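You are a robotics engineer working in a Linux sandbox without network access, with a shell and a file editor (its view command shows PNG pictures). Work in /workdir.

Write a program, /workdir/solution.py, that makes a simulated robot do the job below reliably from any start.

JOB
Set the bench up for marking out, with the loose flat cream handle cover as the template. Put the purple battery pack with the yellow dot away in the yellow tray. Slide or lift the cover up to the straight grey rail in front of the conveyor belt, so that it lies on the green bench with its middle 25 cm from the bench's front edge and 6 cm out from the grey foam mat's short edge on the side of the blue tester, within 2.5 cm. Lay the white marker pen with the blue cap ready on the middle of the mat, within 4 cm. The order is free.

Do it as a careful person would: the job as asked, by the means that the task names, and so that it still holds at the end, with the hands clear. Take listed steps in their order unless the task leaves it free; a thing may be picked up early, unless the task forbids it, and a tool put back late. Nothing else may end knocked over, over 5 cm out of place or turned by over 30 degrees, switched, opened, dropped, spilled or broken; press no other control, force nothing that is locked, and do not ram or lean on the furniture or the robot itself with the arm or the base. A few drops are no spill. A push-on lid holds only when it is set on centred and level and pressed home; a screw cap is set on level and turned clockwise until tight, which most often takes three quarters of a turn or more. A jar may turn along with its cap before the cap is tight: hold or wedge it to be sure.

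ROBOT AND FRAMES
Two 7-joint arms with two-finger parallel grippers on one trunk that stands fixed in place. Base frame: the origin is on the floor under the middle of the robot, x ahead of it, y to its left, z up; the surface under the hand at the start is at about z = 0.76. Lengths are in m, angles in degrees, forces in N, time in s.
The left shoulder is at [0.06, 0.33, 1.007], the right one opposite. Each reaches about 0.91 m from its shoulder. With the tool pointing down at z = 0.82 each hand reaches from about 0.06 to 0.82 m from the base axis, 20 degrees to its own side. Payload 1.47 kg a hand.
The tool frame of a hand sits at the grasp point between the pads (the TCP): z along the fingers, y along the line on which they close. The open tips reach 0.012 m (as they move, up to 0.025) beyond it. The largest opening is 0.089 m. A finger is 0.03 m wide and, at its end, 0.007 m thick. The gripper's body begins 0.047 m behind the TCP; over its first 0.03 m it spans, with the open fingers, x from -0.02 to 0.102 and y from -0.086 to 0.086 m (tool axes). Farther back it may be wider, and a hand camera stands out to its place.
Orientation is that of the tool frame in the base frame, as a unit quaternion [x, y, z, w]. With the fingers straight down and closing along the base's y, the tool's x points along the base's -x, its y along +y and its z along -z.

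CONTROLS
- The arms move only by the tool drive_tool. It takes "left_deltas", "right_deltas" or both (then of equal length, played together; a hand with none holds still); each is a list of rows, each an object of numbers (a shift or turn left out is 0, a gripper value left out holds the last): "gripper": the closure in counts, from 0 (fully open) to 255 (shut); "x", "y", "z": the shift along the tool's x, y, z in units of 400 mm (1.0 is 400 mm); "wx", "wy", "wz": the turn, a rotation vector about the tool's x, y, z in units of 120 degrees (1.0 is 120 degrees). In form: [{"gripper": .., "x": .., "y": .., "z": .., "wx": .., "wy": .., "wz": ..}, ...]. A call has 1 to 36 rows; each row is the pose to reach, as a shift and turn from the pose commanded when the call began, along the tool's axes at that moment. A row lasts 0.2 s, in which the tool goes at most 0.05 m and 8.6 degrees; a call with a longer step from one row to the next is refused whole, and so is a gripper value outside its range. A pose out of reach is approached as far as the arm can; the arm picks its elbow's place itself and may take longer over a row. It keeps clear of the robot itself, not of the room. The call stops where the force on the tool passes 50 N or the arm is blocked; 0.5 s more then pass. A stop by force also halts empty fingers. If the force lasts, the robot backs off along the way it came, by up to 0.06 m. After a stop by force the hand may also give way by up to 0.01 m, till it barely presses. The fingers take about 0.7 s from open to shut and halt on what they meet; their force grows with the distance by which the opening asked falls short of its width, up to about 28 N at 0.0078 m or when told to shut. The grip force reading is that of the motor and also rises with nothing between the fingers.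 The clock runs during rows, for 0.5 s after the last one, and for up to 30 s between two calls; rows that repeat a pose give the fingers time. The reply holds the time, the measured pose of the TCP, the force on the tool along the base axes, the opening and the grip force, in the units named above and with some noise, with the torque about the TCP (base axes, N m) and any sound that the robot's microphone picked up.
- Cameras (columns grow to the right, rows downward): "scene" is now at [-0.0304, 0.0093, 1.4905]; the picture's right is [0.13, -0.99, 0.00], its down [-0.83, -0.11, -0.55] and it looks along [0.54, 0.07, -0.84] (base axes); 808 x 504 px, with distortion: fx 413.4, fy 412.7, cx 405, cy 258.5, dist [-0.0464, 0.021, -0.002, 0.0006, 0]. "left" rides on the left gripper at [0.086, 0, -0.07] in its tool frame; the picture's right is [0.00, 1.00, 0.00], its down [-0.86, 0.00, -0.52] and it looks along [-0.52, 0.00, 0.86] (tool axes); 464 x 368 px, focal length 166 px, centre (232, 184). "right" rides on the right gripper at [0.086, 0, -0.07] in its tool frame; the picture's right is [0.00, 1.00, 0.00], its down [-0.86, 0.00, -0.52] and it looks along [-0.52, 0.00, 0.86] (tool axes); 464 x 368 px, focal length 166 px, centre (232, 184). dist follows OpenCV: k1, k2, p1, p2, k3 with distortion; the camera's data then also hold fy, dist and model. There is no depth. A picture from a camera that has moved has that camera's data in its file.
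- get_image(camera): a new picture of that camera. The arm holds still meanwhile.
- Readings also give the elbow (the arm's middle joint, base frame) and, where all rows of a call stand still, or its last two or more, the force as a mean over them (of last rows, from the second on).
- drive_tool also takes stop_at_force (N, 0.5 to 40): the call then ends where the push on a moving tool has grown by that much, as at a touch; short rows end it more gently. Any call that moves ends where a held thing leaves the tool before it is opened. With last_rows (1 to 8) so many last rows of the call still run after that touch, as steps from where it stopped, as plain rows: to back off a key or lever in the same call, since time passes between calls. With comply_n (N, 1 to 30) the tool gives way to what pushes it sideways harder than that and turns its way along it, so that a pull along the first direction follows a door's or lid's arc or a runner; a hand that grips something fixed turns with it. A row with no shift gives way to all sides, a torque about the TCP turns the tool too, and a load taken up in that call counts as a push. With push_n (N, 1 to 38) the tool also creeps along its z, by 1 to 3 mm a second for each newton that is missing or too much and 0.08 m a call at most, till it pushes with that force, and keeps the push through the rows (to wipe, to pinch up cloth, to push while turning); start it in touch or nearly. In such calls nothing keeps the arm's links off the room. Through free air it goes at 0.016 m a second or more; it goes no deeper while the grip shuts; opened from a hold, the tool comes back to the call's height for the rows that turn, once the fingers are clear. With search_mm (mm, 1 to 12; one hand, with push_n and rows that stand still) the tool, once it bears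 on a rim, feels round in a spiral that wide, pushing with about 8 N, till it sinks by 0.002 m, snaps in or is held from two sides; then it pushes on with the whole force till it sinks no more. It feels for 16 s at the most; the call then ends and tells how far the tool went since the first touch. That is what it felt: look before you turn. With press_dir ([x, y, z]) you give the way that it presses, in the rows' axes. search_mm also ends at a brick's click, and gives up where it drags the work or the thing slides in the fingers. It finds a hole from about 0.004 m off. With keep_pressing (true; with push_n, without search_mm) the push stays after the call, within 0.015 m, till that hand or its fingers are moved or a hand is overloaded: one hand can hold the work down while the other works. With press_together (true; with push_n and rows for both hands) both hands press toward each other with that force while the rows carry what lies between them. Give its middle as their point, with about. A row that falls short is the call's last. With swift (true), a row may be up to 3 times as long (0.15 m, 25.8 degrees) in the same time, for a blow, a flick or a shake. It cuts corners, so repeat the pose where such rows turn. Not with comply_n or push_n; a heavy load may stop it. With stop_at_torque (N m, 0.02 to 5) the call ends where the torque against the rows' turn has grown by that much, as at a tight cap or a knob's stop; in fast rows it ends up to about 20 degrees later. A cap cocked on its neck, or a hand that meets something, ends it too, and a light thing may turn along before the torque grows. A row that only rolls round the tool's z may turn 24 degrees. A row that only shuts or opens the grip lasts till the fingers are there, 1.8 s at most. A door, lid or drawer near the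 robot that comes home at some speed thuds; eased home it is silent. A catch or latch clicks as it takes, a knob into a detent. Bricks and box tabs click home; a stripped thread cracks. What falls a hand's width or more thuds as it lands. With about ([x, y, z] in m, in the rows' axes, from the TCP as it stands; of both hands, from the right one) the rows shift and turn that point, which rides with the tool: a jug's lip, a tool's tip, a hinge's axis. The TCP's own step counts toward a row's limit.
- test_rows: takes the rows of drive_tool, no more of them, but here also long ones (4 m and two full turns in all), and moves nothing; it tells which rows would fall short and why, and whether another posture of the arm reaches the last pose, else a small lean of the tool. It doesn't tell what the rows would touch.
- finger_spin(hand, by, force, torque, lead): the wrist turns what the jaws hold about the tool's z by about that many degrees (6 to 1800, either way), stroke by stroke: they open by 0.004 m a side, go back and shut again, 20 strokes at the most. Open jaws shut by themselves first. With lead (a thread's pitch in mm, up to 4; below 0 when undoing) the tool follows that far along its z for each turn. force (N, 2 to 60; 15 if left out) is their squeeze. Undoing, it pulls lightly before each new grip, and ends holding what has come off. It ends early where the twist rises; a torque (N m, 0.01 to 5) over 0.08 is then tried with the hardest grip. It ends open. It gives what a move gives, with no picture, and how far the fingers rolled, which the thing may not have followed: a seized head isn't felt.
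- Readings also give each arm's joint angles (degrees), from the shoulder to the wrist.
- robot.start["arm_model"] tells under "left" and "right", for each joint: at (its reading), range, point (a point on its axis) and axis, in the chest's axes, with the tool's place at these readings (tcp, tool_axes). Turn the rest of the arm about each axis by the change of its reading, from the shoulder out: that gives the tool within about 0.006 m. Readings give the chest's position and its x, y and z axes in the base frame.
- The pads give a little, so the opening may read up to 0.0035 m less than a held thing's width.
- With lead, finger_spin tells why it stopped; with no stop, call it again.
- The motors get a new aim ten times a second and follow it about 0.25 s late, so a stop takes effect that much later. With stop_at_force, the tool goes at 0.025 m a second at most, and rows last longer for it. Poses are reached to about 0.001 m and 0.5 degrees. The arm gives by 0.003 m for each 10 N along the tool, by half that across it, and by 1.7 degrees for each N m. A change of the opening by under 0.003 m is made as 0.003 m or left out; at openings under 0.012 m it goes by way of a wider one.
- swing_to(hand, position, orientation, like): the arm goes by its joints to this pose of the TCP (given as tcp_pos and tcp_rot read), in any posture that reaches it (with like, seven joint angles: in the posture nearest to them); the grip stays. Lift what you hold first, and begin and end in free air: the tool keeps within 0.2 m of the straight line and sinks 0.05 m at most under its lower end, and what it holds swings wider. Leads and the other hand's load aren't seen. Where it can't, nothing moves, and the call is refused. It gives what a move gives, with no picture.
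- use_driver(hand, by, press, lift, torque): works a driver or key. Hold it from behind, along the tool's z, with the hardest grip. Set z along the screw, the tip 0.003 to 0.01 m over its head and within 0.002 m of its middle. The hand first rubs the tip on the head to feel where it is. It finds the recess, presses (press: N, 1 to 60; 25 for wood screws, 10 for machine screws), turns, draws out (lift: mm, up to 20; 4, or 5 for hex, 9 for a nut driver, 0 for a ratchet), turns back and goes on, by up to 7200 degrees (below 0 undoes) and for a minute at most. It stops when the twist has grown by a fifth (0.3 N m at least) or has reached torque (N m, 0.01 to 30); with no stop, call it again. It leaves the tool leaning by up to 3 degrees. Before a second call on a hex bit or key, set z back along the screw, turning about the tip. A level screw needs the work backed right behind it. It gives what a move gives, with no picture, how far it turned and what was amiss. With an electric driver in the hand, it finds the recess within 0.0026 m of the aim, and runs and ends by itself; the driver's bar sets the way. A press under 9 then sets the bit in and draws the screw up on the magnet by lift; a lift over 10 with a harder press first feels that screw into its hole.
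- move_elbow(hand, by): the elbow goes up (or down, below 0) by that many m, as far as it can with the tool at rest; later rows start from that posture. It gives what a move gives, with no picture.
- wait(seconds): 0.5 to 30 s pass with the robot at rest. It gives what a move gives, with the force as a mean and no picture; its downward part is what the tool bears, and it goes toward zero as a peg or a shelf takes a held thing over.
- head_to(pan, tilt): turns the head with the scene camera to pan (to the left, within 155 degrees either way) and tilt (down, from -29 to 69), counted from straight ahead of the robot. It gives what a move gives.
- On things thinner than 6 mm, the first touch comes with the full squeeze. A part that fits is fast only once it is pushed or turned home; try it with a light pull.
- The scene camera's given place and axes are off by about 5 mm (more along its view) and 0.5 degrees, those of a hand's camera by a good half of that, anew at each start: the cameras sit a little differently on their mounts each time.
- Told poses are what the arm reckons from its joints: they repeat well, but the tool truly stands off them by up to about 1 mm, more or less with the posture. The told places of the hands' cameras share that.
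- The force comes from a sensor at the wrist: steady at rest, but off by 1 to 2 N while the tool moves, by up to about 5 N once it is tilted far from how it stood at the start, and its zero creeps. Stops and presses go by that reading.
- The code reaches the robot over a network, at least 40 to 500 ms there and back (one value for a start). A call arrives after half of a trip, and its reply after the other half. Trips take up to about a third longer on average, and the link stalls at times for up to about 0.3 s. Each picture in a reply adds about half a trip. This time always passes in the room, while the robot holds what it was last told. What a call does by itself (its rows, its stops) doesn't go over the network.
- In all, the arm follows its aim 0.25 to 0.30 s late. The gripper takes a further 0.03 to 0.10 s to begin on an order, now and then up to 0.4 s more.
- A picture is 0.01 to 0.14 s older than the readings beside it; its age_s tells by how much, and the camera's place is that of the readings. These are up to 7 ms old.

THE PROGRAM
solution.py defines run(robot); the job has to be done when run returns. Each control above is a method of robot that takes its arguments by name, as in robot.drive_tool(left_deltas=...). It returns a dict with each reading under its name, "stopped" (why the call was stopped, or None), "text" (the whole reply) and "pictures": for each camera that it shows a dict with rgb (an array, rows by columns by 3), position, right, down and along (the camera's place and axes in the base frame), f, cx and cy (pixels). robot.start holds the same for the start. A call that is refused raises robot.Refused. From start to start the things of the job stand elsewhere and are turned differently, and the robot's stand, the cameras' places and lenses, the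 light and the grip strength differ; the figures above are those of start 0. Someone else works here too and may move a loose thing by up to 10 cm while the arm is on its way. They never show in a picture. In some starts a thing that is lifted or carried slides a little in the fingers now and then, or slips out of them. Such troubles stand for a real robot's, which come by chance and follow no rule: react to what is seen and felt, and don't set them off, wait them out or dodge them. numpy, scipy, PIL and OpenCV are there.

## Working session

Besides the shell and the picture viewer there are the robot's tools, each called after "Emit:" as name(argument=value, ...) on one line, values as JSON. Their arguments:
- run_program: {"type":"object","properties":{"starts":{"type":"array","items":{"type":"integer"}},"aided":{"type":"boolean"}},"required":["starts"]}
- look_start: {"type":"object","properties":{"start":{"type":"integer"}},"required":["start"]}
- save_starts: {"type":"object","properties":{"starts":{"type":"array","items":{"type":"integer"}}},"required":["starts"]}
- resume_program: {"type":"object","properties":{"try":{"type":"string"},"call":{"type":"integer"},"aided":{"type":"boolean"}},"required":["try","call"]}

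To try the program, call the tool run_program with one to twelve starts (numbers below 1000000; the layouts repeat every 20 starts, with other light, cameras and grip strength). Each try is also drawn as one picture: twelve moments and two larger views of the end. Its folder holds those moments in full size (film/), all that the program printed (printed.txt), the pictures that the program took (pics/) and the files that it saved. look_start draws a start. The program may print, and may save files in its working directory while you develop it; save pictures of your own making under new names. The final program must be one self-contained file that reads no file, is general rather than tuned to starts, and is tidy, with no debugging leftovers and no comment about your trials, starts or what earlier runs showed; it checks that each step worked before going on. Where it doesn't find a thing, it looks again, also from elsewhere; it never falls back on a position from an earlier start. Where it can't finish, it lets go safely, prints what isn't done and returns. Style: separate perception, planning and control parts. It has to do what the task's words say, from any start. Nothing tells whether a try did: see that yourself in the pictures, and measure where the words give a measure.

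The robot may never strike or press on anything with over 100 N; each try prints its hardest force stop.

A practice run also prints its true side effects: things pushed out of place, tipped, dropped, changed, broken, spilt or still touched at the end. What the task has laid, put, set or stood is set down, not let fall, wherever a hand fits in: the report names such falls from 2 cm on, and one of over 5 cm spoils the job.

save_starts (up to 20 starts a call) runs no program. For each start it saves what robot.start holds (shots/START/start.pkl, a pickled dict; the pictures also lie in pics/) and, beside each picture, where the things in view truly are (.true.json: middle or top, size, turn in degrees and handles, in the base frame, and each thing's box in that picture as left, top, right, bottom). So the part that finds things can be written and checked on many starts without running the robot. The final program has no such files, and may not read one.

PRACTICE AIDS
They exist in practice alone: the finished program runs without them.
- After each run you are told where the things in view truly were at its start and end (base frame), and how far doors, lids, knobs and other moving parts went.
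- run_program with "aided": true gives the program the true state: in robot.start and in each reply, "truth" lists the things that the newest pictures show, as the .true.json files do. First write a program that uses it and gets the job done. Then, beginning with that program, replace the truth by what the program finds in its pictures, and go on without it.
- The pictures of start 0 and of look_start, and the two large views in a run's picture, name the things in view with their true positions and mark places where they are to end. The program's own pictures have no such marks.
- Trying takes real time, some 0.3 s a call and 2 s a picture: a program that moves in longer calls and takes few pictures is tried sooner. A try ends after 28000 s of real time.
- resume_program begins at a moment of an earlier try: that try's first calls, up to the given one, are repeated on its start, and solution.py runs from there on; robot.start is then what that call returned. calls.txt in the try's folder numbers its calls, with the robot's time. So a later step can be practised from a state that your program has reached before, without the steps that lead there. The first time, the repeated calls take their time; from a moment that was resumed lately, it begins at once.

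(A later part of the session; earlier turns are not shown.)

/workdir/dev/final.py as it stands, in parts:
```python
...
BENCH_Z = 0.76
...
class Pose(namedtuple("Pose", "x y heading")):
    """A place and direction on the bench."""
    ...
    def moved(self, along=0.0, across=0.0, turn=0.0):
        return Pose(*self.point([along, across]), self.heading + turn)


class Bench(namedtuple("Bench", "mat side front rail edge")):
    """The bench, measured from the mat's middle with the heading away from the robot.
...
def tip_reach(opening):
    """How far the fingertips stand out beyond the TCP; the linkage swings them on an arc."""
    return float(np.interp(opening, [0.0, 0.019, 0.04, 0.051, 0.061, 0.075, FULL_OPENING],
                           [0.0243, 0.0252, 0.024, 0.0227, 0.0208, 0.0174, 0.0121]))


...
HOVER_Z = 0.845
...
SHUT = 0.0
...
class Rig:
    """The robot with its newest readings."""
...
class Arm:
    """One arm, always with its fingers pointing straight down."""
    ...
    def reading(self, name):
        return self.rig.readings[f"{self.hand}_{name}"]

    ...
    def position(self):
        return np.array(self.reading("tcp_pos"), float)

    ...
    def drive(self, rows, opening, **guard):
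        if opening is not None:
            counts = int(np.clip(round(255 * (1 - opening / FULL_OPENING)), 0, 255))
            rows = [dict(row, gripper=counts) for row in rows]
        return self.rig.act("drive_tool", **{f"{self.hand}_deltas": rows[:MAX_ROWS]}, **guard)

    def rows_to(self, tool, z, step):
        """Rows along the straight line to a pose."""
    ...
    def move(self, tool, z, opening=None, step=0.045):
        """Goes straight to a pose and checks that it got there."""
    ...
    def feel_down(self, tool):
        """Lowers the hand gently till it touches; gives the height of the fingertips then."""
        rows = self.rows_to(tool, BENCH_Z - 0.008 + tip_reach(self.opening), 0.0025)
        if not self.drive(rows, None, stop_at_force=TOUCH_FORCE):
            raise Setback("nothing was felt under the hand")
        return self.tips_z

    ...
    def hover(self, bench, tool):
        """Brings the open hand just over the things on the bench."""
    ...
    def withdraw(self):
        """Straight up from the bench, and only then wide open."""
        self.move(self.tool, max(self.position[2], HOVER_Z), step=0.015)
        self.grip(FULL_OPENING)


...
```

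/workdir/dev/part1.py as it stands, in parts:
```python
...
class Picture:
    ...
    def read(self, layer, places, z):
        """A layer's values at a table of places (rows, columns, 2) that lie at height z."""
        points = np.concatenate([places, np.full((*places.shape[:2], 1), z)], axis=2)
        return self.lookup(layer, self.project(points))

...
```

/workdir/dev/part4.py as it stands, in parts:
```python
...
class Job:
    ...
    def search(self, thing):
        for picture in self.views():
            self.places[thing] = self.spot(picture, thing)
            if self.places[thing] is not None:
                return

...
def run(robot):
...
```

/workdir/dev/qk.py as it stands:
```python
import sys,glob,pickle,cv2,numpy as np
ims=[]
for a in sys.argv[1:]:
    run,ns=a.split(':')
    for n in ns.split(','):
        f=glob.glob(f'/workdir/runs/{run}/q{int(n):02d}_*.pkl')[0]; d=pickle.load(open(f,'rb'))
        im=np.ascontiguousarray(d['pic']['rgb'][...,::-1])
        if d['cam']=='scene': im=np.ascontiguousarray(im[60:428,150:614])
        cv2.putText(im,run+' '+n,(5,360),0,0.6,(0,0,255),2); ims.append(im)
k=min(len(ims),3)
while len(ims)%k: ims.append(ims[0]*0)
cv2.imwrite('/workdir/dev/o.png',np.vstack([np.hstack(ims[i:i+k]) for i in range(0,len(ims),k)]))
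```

Emit:
run_program(starts=[0,1,2,16,4,7])

```text
start 0: the program ran to its end; ended at 117 s after 61 calls; force stops 0; side effects: returned pack was dropped, not set down; yellow dotted pack was let fall 7 cm into its place; picture: runs/010_start0/film.png
truly, at the start (base frame, m): yellow dotted pack middle [0.418, 0.097, 0.774], turned -16.0 degrees; returns tray top [0.487, -0.242, 0.762], turned -176.0 degrees; handle cover middle [0.47, 0.325, 0.771], turned -90.0 degrees; rail right of the mat top [0.645, -0.035, 0.76], turned -90.0 degrees; marker pen middle [0.601, 0.13, 0.774], turned 152.0 degrees; foam mat top [0.52, 0.19, 0.765], turned -90.0 degrees; right flap of the carton of battery packs middle [0.522, 0.464, 0.922], turned to 170.1 degrees (shut 0.0, open 170.0); backing paper middle [0.523, -0.058, 0.761], its own corners [[0.507, -0.069, 0.76], [0.523, -0.077, 0.76], [0.537, -0.048, 0.768], [0.522, -0.039, 0.763]], 100% lying open; returns tray middle [0.487, -0.242, 0.775], turned -176.0 degrees; red dotted pack middle [0.442, -0.269, 0.773], turned -93.0 degrees; backing paper middle [0.554, -0.073, 0.761], its own corners [[0.54, -0.068, 0.76], [0.549, -0.087, 0.76], [0.566, -0.077, 0.767], [0.559, -0.059, 0.76]], 100% lying open; backing paper middle [0.554, -0.038, 0.761], its own corners [[0.556, -0.023, 0.76], [0.538, -0.036, 0.76], [0.552, -0.052, 0.767], [0.569, -0.041, 0.76]], 100% lying open; tester power switch middle [0.573, -0.343, 0.807], turned to -0.0 degrees (shut 0.0, open 24.0); battery pack middle [0.495, 0.429, 0.769], turned -117.0 degrees; battery pack middle [0.542, 0.438, 0.793], turned 170.0 degrees; battery pack middle [0.506, 0.554, 0.885], turned -78.0 degrees
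truly, at the end (base frame, m): yellow dotted pack middle [0.532, -0.245, 0.773], turned 101.0 degrees; returns tray top [0.487, -0.242, 0.762], turned -176.0 degrees; handle cover middle [0.47, 0.325, 0.771], turned -90.0 degrees; rail right of the mat top [0.645, -0.035, 0.76], turned -90.0 degrees; marker pen middle [0.601, 0.13, 0.774], turned 152.0 degrees; foam mat top [0.52, 0.19, 0.765], turned -90.0 degrees; near flap of the carton of battery packs middle [0.333, 0.631, 0.963], turned to 92.0 degrees (shut 0.0, open 120.0); right flap of the carton of battery packs middle [0.522, 0.464, 0.922], turned to 170.1 degrees (shut 0.0, open 170.0); battery pack middle [0.506, 0.554, 0.885], turned -78.0 degrees; battery pack middle [0.54, 0.591, 0.886], turned 123.0 degrees; battery pack middle [0.458, 0.593, 0.855], turned 60.0 degrees; battery pack middle [0.401, 0.652, 0.874], turned 31.0 degrees; battery pack middle [0.371, 0.602, 0.851], turned 87.0 degrees; battery pack middle [0.57, 0.558, 0.874], turned -67.0 degrees; battery pack middle [0.436, 0.584, 0.837], turned 38.0 degrees; battery pack middle [0.596, 0.589, 0.894], turned -2.0 degrees
truly, parts that move: right flap of the carton of battery packs turns from 0 (shut) to 170 (open) degrees: 170.1 at the start, 170.1 to 170.1 on the way, 170.1 at the end; tester power switch turns from 0 (shut) to 24 (open) degrees: -0 at the start, -0 to -0 on the way, -0 at the end; near flap of the carton of battery packs turns from 0 (shut) to 120 (open) degrees: 92 at the start, 92 to 92 on the way, 92 at the end; test button slides from 0 (shut) to 4 (open) mm: -0 at the start, -0 to -0 on the way, -0 at the end; charger power switch turns from 0 (shut) to 24 (open) degrees: -0 at the start, -0 to -0 on the way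, -0 at the end; gauge vane turns from 0 (shut) to 360 (open) degrees: 0 at the start, 0 to 0 on the way, 0 at the end

start 1: the program ran to its end; ended at 119 s after 61 calls; force stops 0; side effects: none; picture: runs/010_start1/film.png
truly, at the start (base frame, m): yellow dotted pack middle [0.368, 0.218, 0.774], turned 162.0 degrees; returns tray top [0.481, -0.209, 0.762], turned -144.0 degrees; handle cover middle [0.434, 0.317, 0.771], turned -90.0 degrees; rail right of the mat top [0.595, 0.015, 0.76], turned -90.0 degrees; marker pen middle [0.516, 0.161, 0.774], turned 53.0 degrees; foam mat top [0.47, 0.24, 0.765], turned -90.0 degrees; right flap of the carton of battery packs middle [0.472, 0.514, 0.922], turned to 170.1 degrees (shut 0.0, open 170.0); battery plug middle [0.534, 0.592, 0.903], turned 56.0 degrees; battery pack middle [0.492, 0.488, 0.793], turned 170.0 degrees; backing paper middle [0.473, -0.008, 0.761], its own corners [[0.457, -0.019, 0.76], [0.473, -0.027, 0.76], [0.487, 0.002, 0.768], [0.472, 0.011, 0.763]], 100% lying open; backing paper middle [0.504, -0.022, 0.761], its own corners [[0.49, -0.018, 0.76], [0.499, -0.036, 0.76], [0.516, -0.027, 0.767], [0.509, -0.008, 0.76]], 100% lying open; battery pack middle [0.456, 0.604, 0.885], turned -78.0 degrees; backing paper middle [0.504, 0.012, 0.761], its own corners [[0.506, 0.027, 0.76], [0.488, 0.014, 0.76], [0.502, -0.002, 0.767], [0.519, 0.01, 0.76]], 100% lying open; battery pack middle [0.52, 0.608, 0.874], turned -67.0 degrees; battery pack middle [0.445, 0.479, 0.769], turned -117.0 degrees; battery pack middle [0.558, 0.516, 0.787], turned -108.0 degrees
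truly, at the end (base frame, m): yellow dotted pack middle [0.513, -0.172, 0.773], turned -53.0 degrees; returns tray top [0.482, -0.21, 0.762], turned -144.0 degrees; handle cover middle [0.434, 0.317, 0.771], turned -90.0 degrees; rail right of the mat top [0.595, 0.015, 0.76], turned -90.0 degrees; marker pen middle [0.516, 0.161, 0.774], turned 53.0 degrees; foam mat top [0.47, 0.24, 0.765], turned -90.0 degrees; right flap of the carton of battery packs middle [0.472, 0.514, 0.922], turned to 170.1 degrees (shut 0.0, open 170.0); battery pack middle [0.456, 0.604, 0.885], turned -78.0 degrees; near flap of the carton of battery packs middle [0.283, 0.682, 0.963], turned to 92.0 degrees (shut 0.0, open 120.0); battery pack middle [0.49, 0.641, 0.886], turned 123.0 degrees; battery pack middle [0.52, 0.608, 0.874], turned -67.0 degrees; battery pack middle [0.546, 0.64, 0.894], turned -2.0 degrees; battery pack middle [0.408, 0.644, 0.855], turned 60.0 degrees; gauge vane middle [0.475, -0.7, 0.894], turned to 0.0 degrees (shut 0.0, open 360.0); battery pack middle [0.385, 0.634, 0.837], turned 38.0 degrees; battery pack middle [0.458, 0.668, 0.854], turned 74.0 degrees
truly, parts that move: right flap of the carton of battery packs turns from 0 (shut) to 170 (open) degrees: 170.1 at the start, 170.1 to 170.1 on the way, 170.1 at the end; gauge vane turns from 0 (shut) to 360 (open) degrees: 0 at the start, 0 to 0 on the way, 0 at the end; near flap of the carton of battery packs turns from 0 (shut) to 120 (open) degrees: 92 at the start, 92 to 92 on the way, 92 at the end; charger power switch turns from 0 (shut) to 24 (open) degrees: -0 at the start, -0 to -0 on the way, -0 at the end; test button slides from 0 (shut) to 4 (open) mm: -0 at the start, -0 to -0 on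 the way, -0 at the end; tester power switch turns from 0 (shut) to 24 (open) degrees: -0 at the start, -0 to -0 on the way, -0 at the end

start 2: the program ran to its end; ended at 80 s after 40 calls; force stops 0; side effects: returned pack was dropped, not set down; yellow dotted pack was let fall 6 cm into its place; picture: runs/010_start2/film.png
truly, at the start (base frame, m): yellow dotted pack middle [0.46, 0.078, 0.774], turned 171.0 degrees; returns tray top [0.547, -0.209, 0.762], turned -151.0 degrees; handle cover middle [0.433, 0.16, 0.771], turned -90.0 degrees; rail right of the mat top [0.645, 0.015, 0.76], turned -90.0 degrees; marker pen middle [0.436, 0.315, 0.774], turned -133.0 degrees; foam mat top [0.52, 0.24, 0.765], turned -90.0 degrees; returns tray middle [0.547, -0.209, 0.775], turned -151.0 degrees; red dotted pack middle [0.517, -0.252, 0.773], turned -68.0 degrees; backing paper middle [0.523, -0.008, 0.761], its own corners [[0.507, -0.019, 0.76], [0.523, -0.027, 0.76], [0.537, 0.002, 0.768], [0.522, 0.011, 0.763]], 100% lying open; tester power switch middle [0.573, -0.293, 0.807], turned to -0.0 degrees (shut 0.0, open 24.0); backing paper middle [0.554, -0.023, 0.761], its own corners [[0.54, -0.018, 0.76], [0.549, -0.037, 0.76], [0.566, -0.027, 0.767], [0.559, -0.009, 0.76]], 100% lying open; backing paper middle [0.554, 0.012, 0.761], its own corners [[0.556, 0.027, 0.76], [0.538, 0.014, 0.76], [0.552, -0.002, 0.767], [0.569, 0.009, 0.76]], 100% lying open; right flap of the carton of battery packs middle [0.522, 0.514, 0.922], turned to 170.1 degrees (shut 0.0, open 170.0); test button middle [0.576, -0.375, 0.809], slid to -0.0 (shut 0.0, open 0.004); battery pack middle [0.495, 0.479, 0.769], turned -117.0 degrees;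 battery pack middle [0.542, 0.488, 0.793], turned 170.0 degrees
truly, at the end (base frame, m): yellow dotted pack middle [0.555, -0.102, 0.769], turned 118.0 degrees; returns tray top [0.547, -0.209, 0.762], turned -151.0 degrees; handle cover middle [0.433, 0.16, 0.771], turned -90.0 degrees; rail right of the mat top [0.645, 0.015, 0.76], turned -90.0 degrees; marker pen middle [0.436, 0.315, 0.774], turned -133.0 degrees; foam mat top [0.52, 0.24, 0.765], turned -90.0 degrees; right flap of the carton of battery packs middle [0.522, 0.514, 0.922], turned to 170.1 degrees (shut 0.0, open 170.0); near flap of the carton of battery packs middle [0.333, 0.681, 0.963], turned to 92.0 degrees (shut 0.0, open 120.0); battery pack middle [0.506, 0.604, 0.885], turned -78.0 degrees; battery pack middle [0.54, 0.641, 0.886], turned 123.0 degrees; battery pack middle [0.458, 0.643, 0.855], turned 60.0 degrees; battery pack middle [0.57, 0.608, 0.874], turned -67.0 degrees; battery pack middle [0.371, 0.652, 0.851], turned 87.0 degrees; battery pack middle [0.436, 0.634, 0.837], turned 38.0 degrees; battery pack middle [0.596, 0.639, 0.894], turned -2.0 degrees; battery pack middle [0.401, 0.702, 0.874], turned 31.0 degrees
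truly, parts that move: tester power switch turns from 0 (shut) to 24 (open) degrees: -0 at the start, -0 to -0 on the way, -0 at the end; right flap of the carton of battery packs turns from 0 (shut) to 170 (open) degrees: 170.1 at the start, 170.1 to 170.1 on the way, 170.1 at the end; test button slides from 0 (shut) to 4 (open) mm: -0 at the start, -0 to -0 on the way, -0 at the end; near flap of the carton of battery packs turns from 0 (shut) to 120 (open) degrees: 92 at the start, 92 to 92 on the way, 92 at the end; gauge vane turns from 0 (shut) to 360 (open) degrees: 0 at the start, 0 to 0 on the way, 0 at the end; charger power switch turns from 0 (shut) to 24 (open) degrees: -0 at the start, -0 to -0 on the way, -0 at the end

start 16: the program ran to its end; ended at 96 s after 60 calls; force stops 0; side effects: none; picture: runs/010_start16/film.png
truly, at the start (base frame, m): yellow dotted pack middle [0.361, 0.138, 0.774], turned 35.0 degrees; returns tray top [0.468, -0.258, 0.762], turned -111.0 degrees; handle cover middle [0.508, 0.08, 0.771], turned -90.0 degrees; rail right of the mat top [0.595, -0.035, 0.76], turned -90.0 degrees; marker pen middle [0.444, 0.307, 0.774], turned -64.0 degrees; foam mat top [0.47, 0.19, 0.765], turned -90.0 degrees; right flap of the carton of battery packs middle [0.472, 0.464, 0.922], turned to 170.1 degrees (shut 0.0, open 170.0); tester power switch middle [0.523, -0.343, 0.807], turned to -0.0 degrees (shut 0.0, open 24.0); plug of the red dotted pack middle [0.506, -0.22, 0.766], turned -10.0 degrees; returns tray middle [0.468, -0.258, 0.775], turned -111.0 degrees; red dotted pack middle [0.473, -0.31, 0.773], turned -28.0 degrees; backing paper middle [0.504, -0.073, 0.761], its own corners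 [[0.49, -0.068, 0.76], [0.499, -0.087, 0.76], [0.516, -0.077, 0.767], [0.509, -0.059, 0.76]], 100% lying open; test button middle [0.526, -0.425, 0.809], slid to -0.0 (shut 0.0, open 0.004); backing paper middle [0.504, -0.038, 0.761], its own corners [[0.506, -0.023, 0.76], [0.488, -0.036, 0.76], [0.502, -0.052, 0.767], [0.519, -0.041, 0.76]], 100% lying open; backing paper middle [0.473, -0.058, 0.761], its own corners [[0.457, -0.069, 0.76], [0.473, -0.077, 0.76], [0.487, -0.048, 0.768], [0.472, -0.039, 0.763]], 100% lying open; battery pack middle [0.492, 0.438, 0.793], turned 170.0 degrees
truly, at the end (base frame, m): yellow dotted pack middle [0.475, -0.209, 0.773], turned 159.0 degrees; returns tray top [0.468, -0.258, 0.762], turned -111.0 degrees; handle cover middle [0.508, 0.08, 0.771], turned -90.0 degrees; rail right of the mat top [0.595, -0.035, 0.76], turned -90.0 degrees; marker pen middle [0.444, 0.307, 0.774], turned -64.0 degrees; foam mat top [0.47, 0.19, 0.765], turned -90.0 degrees; right flap of the carton of battery packs middle [0.472, 0.464, 0.922], turned to 170.1 degrees (shut 0.0, open 170.0); battery pack middle [0.456, 0.554, 0.885], turned -78.0 degrees; near flap of the carton of battery packs middle [0.283, 0.631, 0.963], turned to 92.0 degrees (shut 0.0, open 120.0); battery plug middle [0.413, 0.603, 0.881], turned 70.0 degrees; battery pack middle [0.49, 0.591, 0.886], turned 123.0 degrees; battery pack middle [0.52, 0.558, 0.874], turned -67.0 degrees; battery plug middle [0.37, 0.583, 0.865], turned 112.0 degrees; battery pack middle [0.546, 0.589, 0.894], turned -2.0 degrees; battery pack middle [0.408, 0.593, 0.855], turned 60.0 degrees; battery pack middle [0.458, 0.618, 0.854], turned 74.0 degrees
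truly, parts that move: right flap of the carton of battery packs turns from 0 (shut) to 170 (open) degrees: 170.1 at the start, 170.1 to 170.1 on the way, 170.1 at the end; tester power switch turns from 0 (shut) to 24 (open) degrees: -0 at the start, -0 to -0 on the way, -0 at the end; test button slides from 0 (shut) to 4 (open) mm: -0 at the start, -0 to -0 on the way, -0 at the end; near flap of the carton of battery packs turns from 0 (shut) to 120 (open) degrees: 92 at the start, 92 to 92 on the way, 92 at the end

start 4: the program ran to its end; ended at 86 s after 41 calls; force stops 0; side effects: none; picture: runs/010_start4/film.png
truly, at the start (base frame, m): yellow dotted pack middle [0.433, -0.018, 0.774], turned 167.0 degrees; returns tray top [0.462, -0.284, 0.762], turned -87.0 degrees; handle cover middle [0.599, 0.082, 0.771], turned -90.0 degrees; rail right of the mat top [0.645, -0.085, 0.76], turned -90.0 degrees; marker pen middle [0.532, 0.284, 0.774], turned -178.0 degrees; foam mat top [0.52, 0.14, 0.765], turned -90.0 degrees; right flap of the carton of battery packs middle [0.522, 0.414, 0.922], turned to 170.1 degrees (shut 0.0, open 170.0); battery pack middle [0.542, 0.388, 0.793], turned 170.0 degrees; battery pack middle [0.495, 0.379, 0.769], turned -117.0 degrees; battery pack middle [0.498, 0.426, 0.788], turned -90.0 degrees; battery pack middle [0.506, 0.504, 0.885], turned -78.0 degrees; battery pack middle [0.529, 0.418, 0.769], turned 82.0 degrees; returns tray middle [0.462, -0.284, 0.775], turned -87.0 degrees; backing paper middle [0.523, -0.108, 0.761], its own corners [[0.507, -0.119, 0.76], [0.523, -0.127, 0.76], [0.537, -0.098, 0.768], [0.522, -0.089, 0.763]], 100% lying open; battery pack middle [0.609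, 0.416, 0.787], turned -108.0 degrees; backing paper middle [0.554, -0.123, 0.761], its own corners [[0.54, -0.118, 0.76], [0.549, -0.137, 0.76], [0.566, -0.127, 0.767], [0.559, -0.109, 0.76]], 100% lying open
truly, at the end (base frame, m): yellow dotted pack middle [0.445, -0.225, 0.773], turned 27.0 degrees; returns tray top [0.461, -0.284, 0.762], turned -86.0 degrees; handle cover middle [0.599, 0.082, 0.771], turned -90.0 degrees; rail right of the mat top [0.645, -0.085, 0.76], turned -90.0 degrees; marker pen middle [0.532, 0.284, 0.774], turned -178.0 degrees; foam mat top [0.52, 0.14, 0.765], turned -90.0 degrees; near flap of the carton of battery packs middle [0.333, 0.581, 0.963], turned to 92.0 degrees (shut 0.0, open 120.0); right flap of the carton of battery packs middle [0.522, 0.414, 0.922], turned to 170.1 degrees (shut 0.0, open 170.0); battery pack middle [0.506, 0.504, 0.885], turned -78.0 degrees; battery pack middle [0.54, 0.541, 0.886], turned 123.0 degrees; battery pack middle [0.401, 0.602, 0.874], turned 31.0 degrees; battery pack middle [0.458, 0.543, 0.855], turned 60.0 degrees; battery pack middle [0.474, 0.602, 0.867], turned -178.0 degrees; battery pack middle [0.371, 0.552, 0.851], turned 87.0 degrees; battery pack middle [0.372, 0.523, 0.84], turned -79.0 degrees; battery pack middle [0.436, 0.534, 0.837], turned 38.0 degrees
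truly, parts that move: right flap of the carton of battery packs turns from 0 (shut) to 170 (open) degrees: 170.1 at the start, 170.1 to 170.1 on the way, 170.1 at the end; tester power switch turns from 0 (shut) to 24 (open) degrees: -0 at the start, -0 to -0 on the way, -0 at the end; near flap of the carton of battery packs turns from 0 (shut) to 120 (open) degrees: 92 at the start, 92 to 92 on the way, 92 at the end

start 7: the program ran to its end; ended at 72 s after 41 calls; force stops 0; side effects: returned pack was dropped, not set down; yellow dotted pack was let fall 7 cm into its place; picture: runs/010_start7/film.png
truly, at the start (base frame, m): yellow dotted pack middle [0.385, 0.2, 0.774], turned -31.0 degrees; returns tray top [0.456, -0.28, 0.762], turned -129.0 degrees; handle cover middle [0.554, 0.072, 0.771], turned -90.0 degrees; rail right of the mat top [0.595, -0.035, 0.76], turned -90.0 degrees; marker pen middle [0.587, 0.191, 0.774], turned 106.0 degrees; foam mat top [0.47, 0.19, 0.765], turned -90.0 degrees; backing paper middle [0.504, -0.073, 0.761], its own corners [[0.49, -0.068, 0.76], [0.499, -0.087, 0.76], [0.516, -0.077, 0.767], [0.509, -0.059, 0.76]], 100% lying open; right flap of the carton of battery packs middle [0.472, 0.464, 0.922], turned to 170.1 degrees (shut 0.0, open 170.0); backing paper middle [0.504, -0.038, 0.761], its own corners [[0.506, -0.023, 0.76], [0.488, -0.036, 0.76], [0.502, -0.052, 0.767], [0.519, -0.041, 0.76]], 100% lying open; backing paper middle [0.473, -0.058, 0.761], its own corners [[0.457, -0.069, 0.76], [0.473, -0.077, 0.76], [0.487, -0.048, 0.768], [0.472, -0.039, 0.763]], 100% lying open; tester power switch middle [0.523, -0.343, 0.807], turned to -0.0 degrees (shut 0.0, open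 24.0); returns tray middle [0.456, -0.28, 0.775], turned -129.0 degrees; battery pack middle [0.492, 0.438, 0.793], turned 170.0 degrees; red dotted pack middle [0.444, -0.331, 0.773], turned -46.0 degrees; battery pack middle [0.445, 0.429, 0.769], turned -117.0 degrees; battery pack middle [0.448, 0.476, 0.788], turned -90.0 degrees
truly, at the end (base frame, m): yellow dotted pack middle [0.452, -0.144, 0.769], turned 148.0 degrees; returns tray top [0.456, -0.281, 0.762], turned -129.0 degrees; handle cover middle [0.554, 0.072, 0.771], turned -90.0 degrees; rail right of the mat top [0.595, -0.035, 0.76], turned -90.0 degrees; marker pen middle [0.587, 0.191, 0.774], turned 106.0 degrees; foam mat top [0.47, 0.19, 0.765], turned -90.0 degrees; right flap of the carton of battery packs middle [0.472, 0.464, 0.922], turned to 170.1 degrees (shut 0.0, open 170.0); battery pack middle [0.456, 0.554, 0.885], turned -78.0 degrees; near flap of the carton of battery packs middle [0.283, 0.631, 0.963], turned to 92.0 degrees (shut 0.0, open 120.0); battery pack middle [0.49, 0.591, 0.886], turned 123.0 degrees; battery pack middle [0.52, 0.558, 0.874], turned -67.0 degrees; battery pack middle [0.546, 0.589, 0.894], turned -2.0 degrees; battery pack middle [0.408, 0.593, 0.855], turned 60.0 degrees; battery pack middle [0.458, 0.618, 0.854], turned 74.0 degrees; battery pack middle [0.424, 0.652, 0.867], turned -178.0 degrees; battery pack middle [0.386, 0.584, 0.837], turned 38.0 degrees
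truly, parts that move: right flap of the carton of battery packs turns from 0 (shut) to 170 (open) degrees: 170.1 at the start, 170.1 to 170.1 on the way, 170.1 at the end; tester power switch turns from 0 (shut) to 24 (open) degrees: -0 at the start, -0 to -0 on the way, -0 at the end; test button slides from 0 (shut) to 4 (open) mm: -0 at the start, -0 to -0 on the way, -0 at the end; near flap of the carton of battery packs turns from 0 (shut) to 120 (open) degrees: 92 at the start, 92 to 92 on the way, 92 at the end
```

```bash
cd /workdir; for s in 0 1 2 16 4 7; do echo ---- $s; grep -A200 "^DROPPED" runs/010_start$s/printed.txt | grep -v "drive\|CAND handle\|CAND marker\|SPOT handle\|SPOT marker" | head -12 | cut -c1-170; done; cd dev; python3 - <<'EOF'
import re,subprocess
args=[]
for s in (0,1,2,16,4,7):
    L=open(f'/workdir/runs/010_start{s}/printed.txt').read().split('DROPPED')[1]
    args.append(f"010_start{s}:"+re.search(r'pic (\d+)',L).group(1))
subprocess.run(['python3','qk.py']+args)
EOF
```

```text
---- 0
DROPPED at 0.0 Pose(x=np.float64(0.5361), y=np.float64(-0.2279), heading=np.float64(4.471058603322472))
yellow dotted pack: test drop
  . pic 13 right 
  . CAND yellow dotted pack [(0.73, (0.531, -0.244, 10.989)), (0.6, (0.444, -0.266, -3.753))]
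  . SPOT yellow dotted pack (0.531, -0.244, 190.989)
  . pic 14 scene 
  . CAND yellow tray [(0.6, (0.485, -0.246, 3.719))]
  . CAND yellow dotted pack [(0.74, (0.436, -0.273, -2.426)), (0.56, (0.526, -0.249, 7.48))]
  . SPOT yellow dotted pack (0.526, -0.249, 187.48)
  . pic 15 scene 
  . CAND yellow tray [(0.6, (0.485, -0.246, 3.718))]
  . CAND yellow dotted pack [(0.74, (0.436, -0.273, -2.356)), (0.56, (0.526, -0.249, 7.528))]
---- 1
DROPPED at 0.06 Pose(x=np.float64(0.5001), y=np.float64(-0.114), heading=np.float64(41.6885288429663))
yellow dotted pack: test drop
  . pic 10 right 
  . CAND yellow dotted pack [(0.75, (0.462, -0.068, 53.657))]
  . SPOT yellow dotted pack (0.462, -0.068, 233.657)
  . PLAN yellow dotted pack (('right', np.float64(0.0), 180, 0.009), (0.514, -0.172, 216.547))
  . pic 11 right 
  . CAND yellow dotted pack [(0.77, (0.46, -0.067, 51.288))]
  . SPOT yellow dotted pack (0.46, -0.067, 231.288)
  . pic 12 right 
  . held_shift -0.002999999999999999
  . pic 13 right 
---- 2
DROPPED at 0.075 Pose(x=np.float64(0.5503), y=np.float64(-0.1094), heading=np.float64(42.8153958297365))
yellow dotted pack: test drop
  . pic 10 right 
  . CAND yellow dotted pack [(0.73, (0.556, -0.102, 27.577))]
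  . SPOT yellow dotted pack (0.556, -0.102, 207.577)
  . PLAN yellow dotted pack None
  . pic 11 scene 
  . CAND yellow tray [(0.6, (0.549, -0.208, 28.057))]
  . CAND yellow dotted pack [(0.63, (0.517, -0.249, 19.026)), (0.52, (0.553, -0.101, 26.33))]
  . SPOT yellow dotted pack (0.553, -0.101, 206.33)
  . PLAN yellow dotted pack None
  . pic 12 scene 
---- 16
DROPPED at 0.17 Pose(x=np.float64(0.4437), y=np.float64(-0.0423), heading=np.float64(9.061122322501735))
yellow dotted pack: test drop
  . pic 10 right 
  . CAND yellow dotted pack [(0.7, (0.439, -0.038, 7.649))]
  . SPOT yellow dotted pack (0.439, -0.038, 187.649)
  . PLAN yellow dotted pack (('right', np.float64(0.0), 180, 0.009), (0.475, -0.209, 249.138))
  . pic 11 right 
  . CAND yellow dotted pack [(0.71, (0.439, -0.038, 7.58))]
  . SPOT yellow dotted pack (0.439, -0.038, 187.58)
  . pic 12 right 
  . held_shift -0.0010000000000000009
  . pic 13 right 
---- 4
DROPPED at 0.045 Pose(x=np.float64(0.4528), y=np.float64(-0.1915), heading=np.float64(89.59508370664783))
yellow dotted pack: test drop
  . pic 10 right 
  . CAND yellow dotted pack [(0.82, (0.442, -0.228, 118.135)), (0.58, (0.483, -0.336, 83.254))]
  . SPOT yellow dotted pack (0.442, -0.228, 298.135)
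  . pic 11 scene 
  . CAND yellow tray [(0.57, (0.467, -0.287, 94.508))]
  . CAND yellow dotted pack [(0.83, (0.446, -0.228, 117.582)), (0.58, (0.489, -0.333, 83.86))]
  . SPOT yellow dotted pack (0.446, -0.228, 297.582)
  . pic 12 scene 
  . CAND yellow tray [(0.57, (0.466, -0.287, 94.477))]
  . CAND yellow dotted pack [(0.83, (0.446, -0.228, 117.585)), (0.58, (0.488, -0.333, 83.764))]
---- 7
DROPPED at 0.1 Pose(x=np.float64(0.4624), y=np.float64(-0.1369), heading=np.float64(-86.59713290011439))
yellow dotted pack: test drop
  . pic 10 right 
  . CAND yellow dotted pack [(0.66, (0.454, -0.146, 57.097))]
  . SPOT yellow dotted pack (0.454, -0.146, 237.097)
  . PLAN yellow dotted pack None
  . pic 11 scene 
  . CAND yellow tray [(0.61, (0.462, -0.28, 50.833))]
  . CAND yellow dotted pack [(0.69, (0.447, -0.329, 41.353)), (0.55, (0.452, -0.143, 59.798))]
  . SPOT yellow dotted pack (0.452, -0.143, 239.798)
  . PLAN yellow dotted pack None
  . pic 12 scene 
```

View /workdir/dev/o.png

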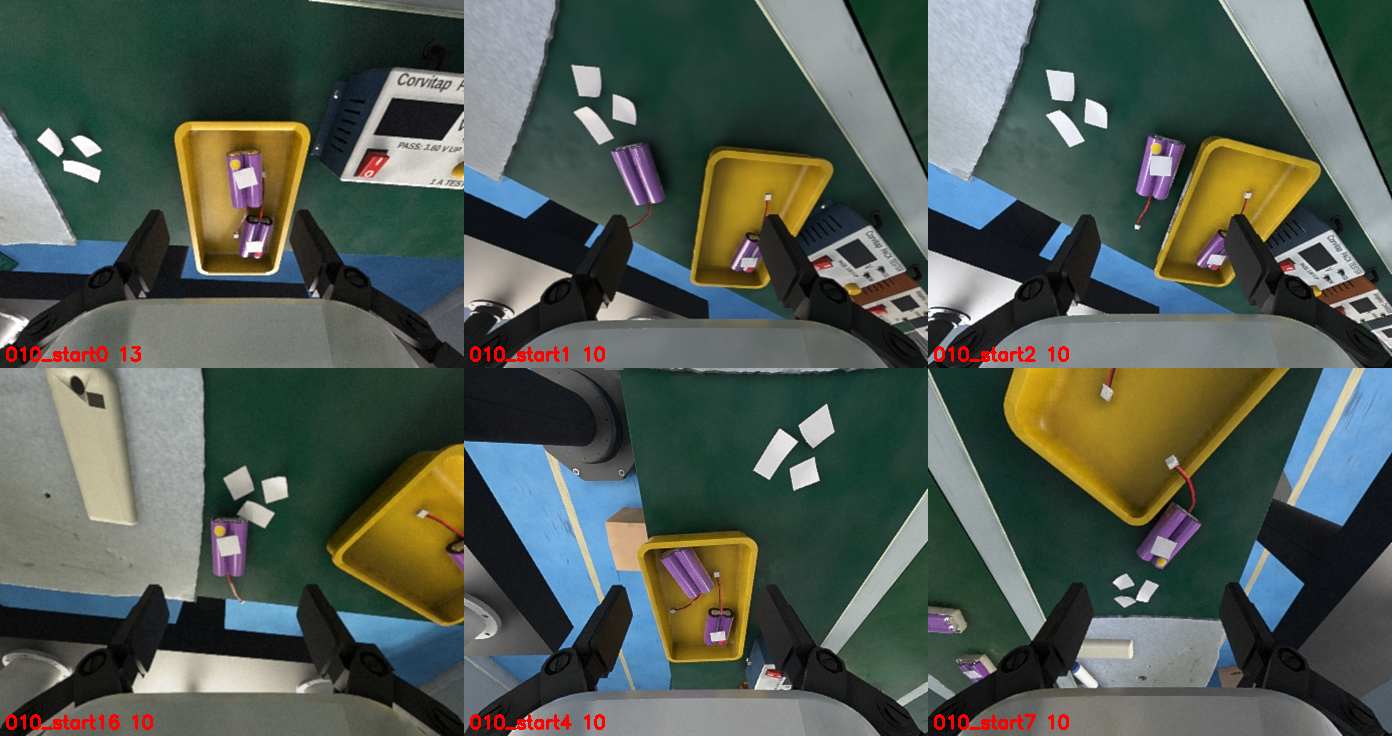

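```bash
cd /workdir/dev; tail -5 ../runs/010_start2/calls.txt; cat > exp3.py <<'EOF'

def run(robot):
    rig = Rig(robot)
    arm = Arm(rig, "right")
    bench = Bench(Pose(0.52, 0.24, 0.0), -1, -0.12, 0.157, 0.2)
    def truth(name):
        r = robot.get_image(camera="right")
        tr = r.get("truth") or []
        return [(t["centre"], t["yaw"], t.get("tilt")) for t in (tr if isinstance(tr, list) else tr.get("things", [])) if t["name"] == name and "centre" in t]
    for name, pose, across, push in (("yellow dotted pack", Pose(0.555, -0.102, 28), 0.025, 4),
                                     ("handle cover", Pose(0.433, 0.16, 0), -0.025, 4)):
        arm.hover(bench, pose)
        print(name, truth(name))
        arm.move(pose, HOVER_Z, SHUT)
        arm.move(pose, BENCH_Z + 0.035 + tip_reach(0), step=0.012)
        top = arm.feel_down(pose)
        print("top", top, arm.reading("contact_force"))
        goal = pose.moved(across=across)
        print(arm.drive(arm.rows_to(goal, arm.position[2], 0.004), None, push_n=push), arm.position, arm.reading("contact_force"))
        arm.withdraw()
        print(name, truth(name), "wanted", goal)
EOF
cat final.py exp3.py > ../solution.py
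```

```text
36 71.8 s get_image
37 74.0 s drive_tool
38 76.9 s drive_tool
39 77.2 s get_image
40 79.5 s get_image
```

Emit:
resume_program(try="010_start2", call=40, aided=true)

```text
start 2: the program ran to its end; ended at 117 s after 22 calls; force stops 0; side effects: returned pack was dropped, not set down; yellow dotted pack was let fall 6 cm into its place; picture: runs/011_start2/film.png
truly, at the start (base frame, m): yellow dotted pack middle [0.46, 0.078, 0.774], turned 171.0 degrees; returns tray top [0.547, -0.209, 0.762], turned -151.0 degrees; handle cover middle [0.433, 0.16, 0.771], turned -90.0 degrees; rail right of the mat top [0.645, 0.015, 0.76], turned -90.0 degrees; marker pen middle [0.436, 0.315, 0.774], turned -133.0 degrees; foam mat top [0.52, 0.24, 0.765], turned -90.0 degrees; returns tray middle [0.547, -0.209, 0.775], turned -151.0 degrees; red dotted pack middle [0.517, -0.252, 0.773], turned -68.0 degrees; backing paper middle [0.523, -0.008, 0.761], its own corners [[0.507, -0.019, 0.76], [0.523, -0.027, 0.76], [0.537, 0.002, 0.768], [0.522, 0.011, 0.763]], 100% lying open; tester power switch middle [0.573, -0.293, 0.807], turned to -0.0 degrees (shut 0.0, open 24.0); backing paper middle [0.554, -0.023, 0.761], its own corners [[0.54, -0.018, 0.76], [0.549, -0.037, 0.76], [0.566, -0.027, 0.767], [0.559, -0.009, 0.76]], 100% lying open; backing paper middle [0.554, 0.012, 0.761], its own corners [[0.556, 0.027, 0.76], [0.538, 0.014, 0.76], [0.552, -0.002, 0.767], [0.569, 0.009, 0.76]], 100% lying open; right flap of the carton of battery packs middle [0.522, 0.514, 0.922], turned to 170.1 degrees (shut 0.0, open 170.0); test button middle [0.576, -0.375, 0.809], slid to -0.0 (shut 0.0, open 0.004); battery pack middle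 [0.495, 0.479, 0.769], turned -117.0 degrees; battery pack middle [0.542, 0.488, 0.793], turned 170.0 degrees
truly, at the end (base frame, m): yellow dotted pack middle [0.545, -0.082, 0.769], turned 118.0 degrees; returns tray top [0.547, -0.209, 0.762], turned -151.0 degrees; handle cover middle [0.433, 0.16, 0.771], turned -89.0 degrees; rail right of the mat top [0.645, 0.015, 0.76], turned -90.0 degrees; marker pen middle [0.436, 0.315, 0.774], turned -133.0 degrees; foam mat top [0.52, 0.24, 0.765], turned -90.0 degrees; backing paper middle [0.523, -0.008, 0.761], its own corners [[0.507, -0.019, 0.76], [0.523, -0.027, 0.76], [0.537, 0.002, 0.768], [0.522, 0.011, 0.763]], 100% lying open; backing paper middle [0.554, 0.012, 0.761], its own corners [[0.556, 0.027, 0.76], [0.538, 0.014, 0.76], [0.552, -0.002, 0.767], [0.569, 0.009, 0.76]], 100% lying open; backing paper middle [0.554, -0.023, 0.761], its own corners [[0.54, -0.018, 0.76], [0.549, -0.037, 0.76], [0.566, -0.027, 0.767], [0.559, -0.009, 0.76]], 100% lying open; right flap of the carton of battery packs middle [0.522, 0.514, 0.922], turned to 170.1 degrees (shut 0.0, open 170.0); near flap of the carton of battery packs middle [0.333, 0.681, 0.963], turned to 92.0 degrees (shut 0.0, open 120.0); battery pack middle [0.506, 0.604, 0.885], turned -78.0 degrees; battery pack middle [0.54, 0.641, 0.886], turned 123.0 degrees; battery pack middle [0.458, 0.643, 0.855], turned 60.0 degrees; battery pack middle [0.57, 0.608, 0.874], turned -67.0 degrees; battery pack middle [0.371, 0.652, 0.851], turned 87.0 degrees
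truly, parts that move: tester power switch turns from 0 (shut) to 24 (open) degrees: -0 at the start, -0 to -0 on the way, -0 at the end; right flap of the carton of battery packs turns from 0 (shut) to 170 (open) degrees: 170.1 at the start, 170.1 to 170.1 on the way, 170.1 at the end; test button slides from 0 (shut) to 4 (open) mm: -0 at the start, -0 to -0 on the way, -0 at the end; near flap of the carton of battery packs turns from 0 (shut) to 120 (open) degrees: 92 at the start, 92 to 92 on the way, 92 at the end; gauge vane turns from 0 (shut) to 360 (open) degrees: 0 at the start, 0 to 0 on the way, 0 at the end; charger power switch turns from 0 (shut) to 24 (open) degrees: -0 at the start, -0 to -0 on the way, -0 at the end
yellow dotted pack [([0.555, -0.102, 0.769], 118.0, 0)]
top 0.7785 [-0.1, -0.3, 0.9]
None [ 0.544  -0.081   0.8028] [0.2, -2.1, 4.1]
yellow dotted pack [([0.545, -0.082, 0.769], 118.0, 0)] wanted Pose(x=np.float64(0.5432632109303528), y=np.float64(-0.07992631017852682), heading=28.0)
handle cover [([0.433, 0.16, 0.771], -90.0, 0)]
top 0.7762 [0.2, 0.0, 1.0]
None [0.4327 0.1368 0.8015] [-1.2, 1.8, 6.0]
handle cover [([0.433, 0.16, 0.771], -89.0, 0)] wanted Pose(x=np.float64(0.433), y=np.float64(0.135), heading=0.0)
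```

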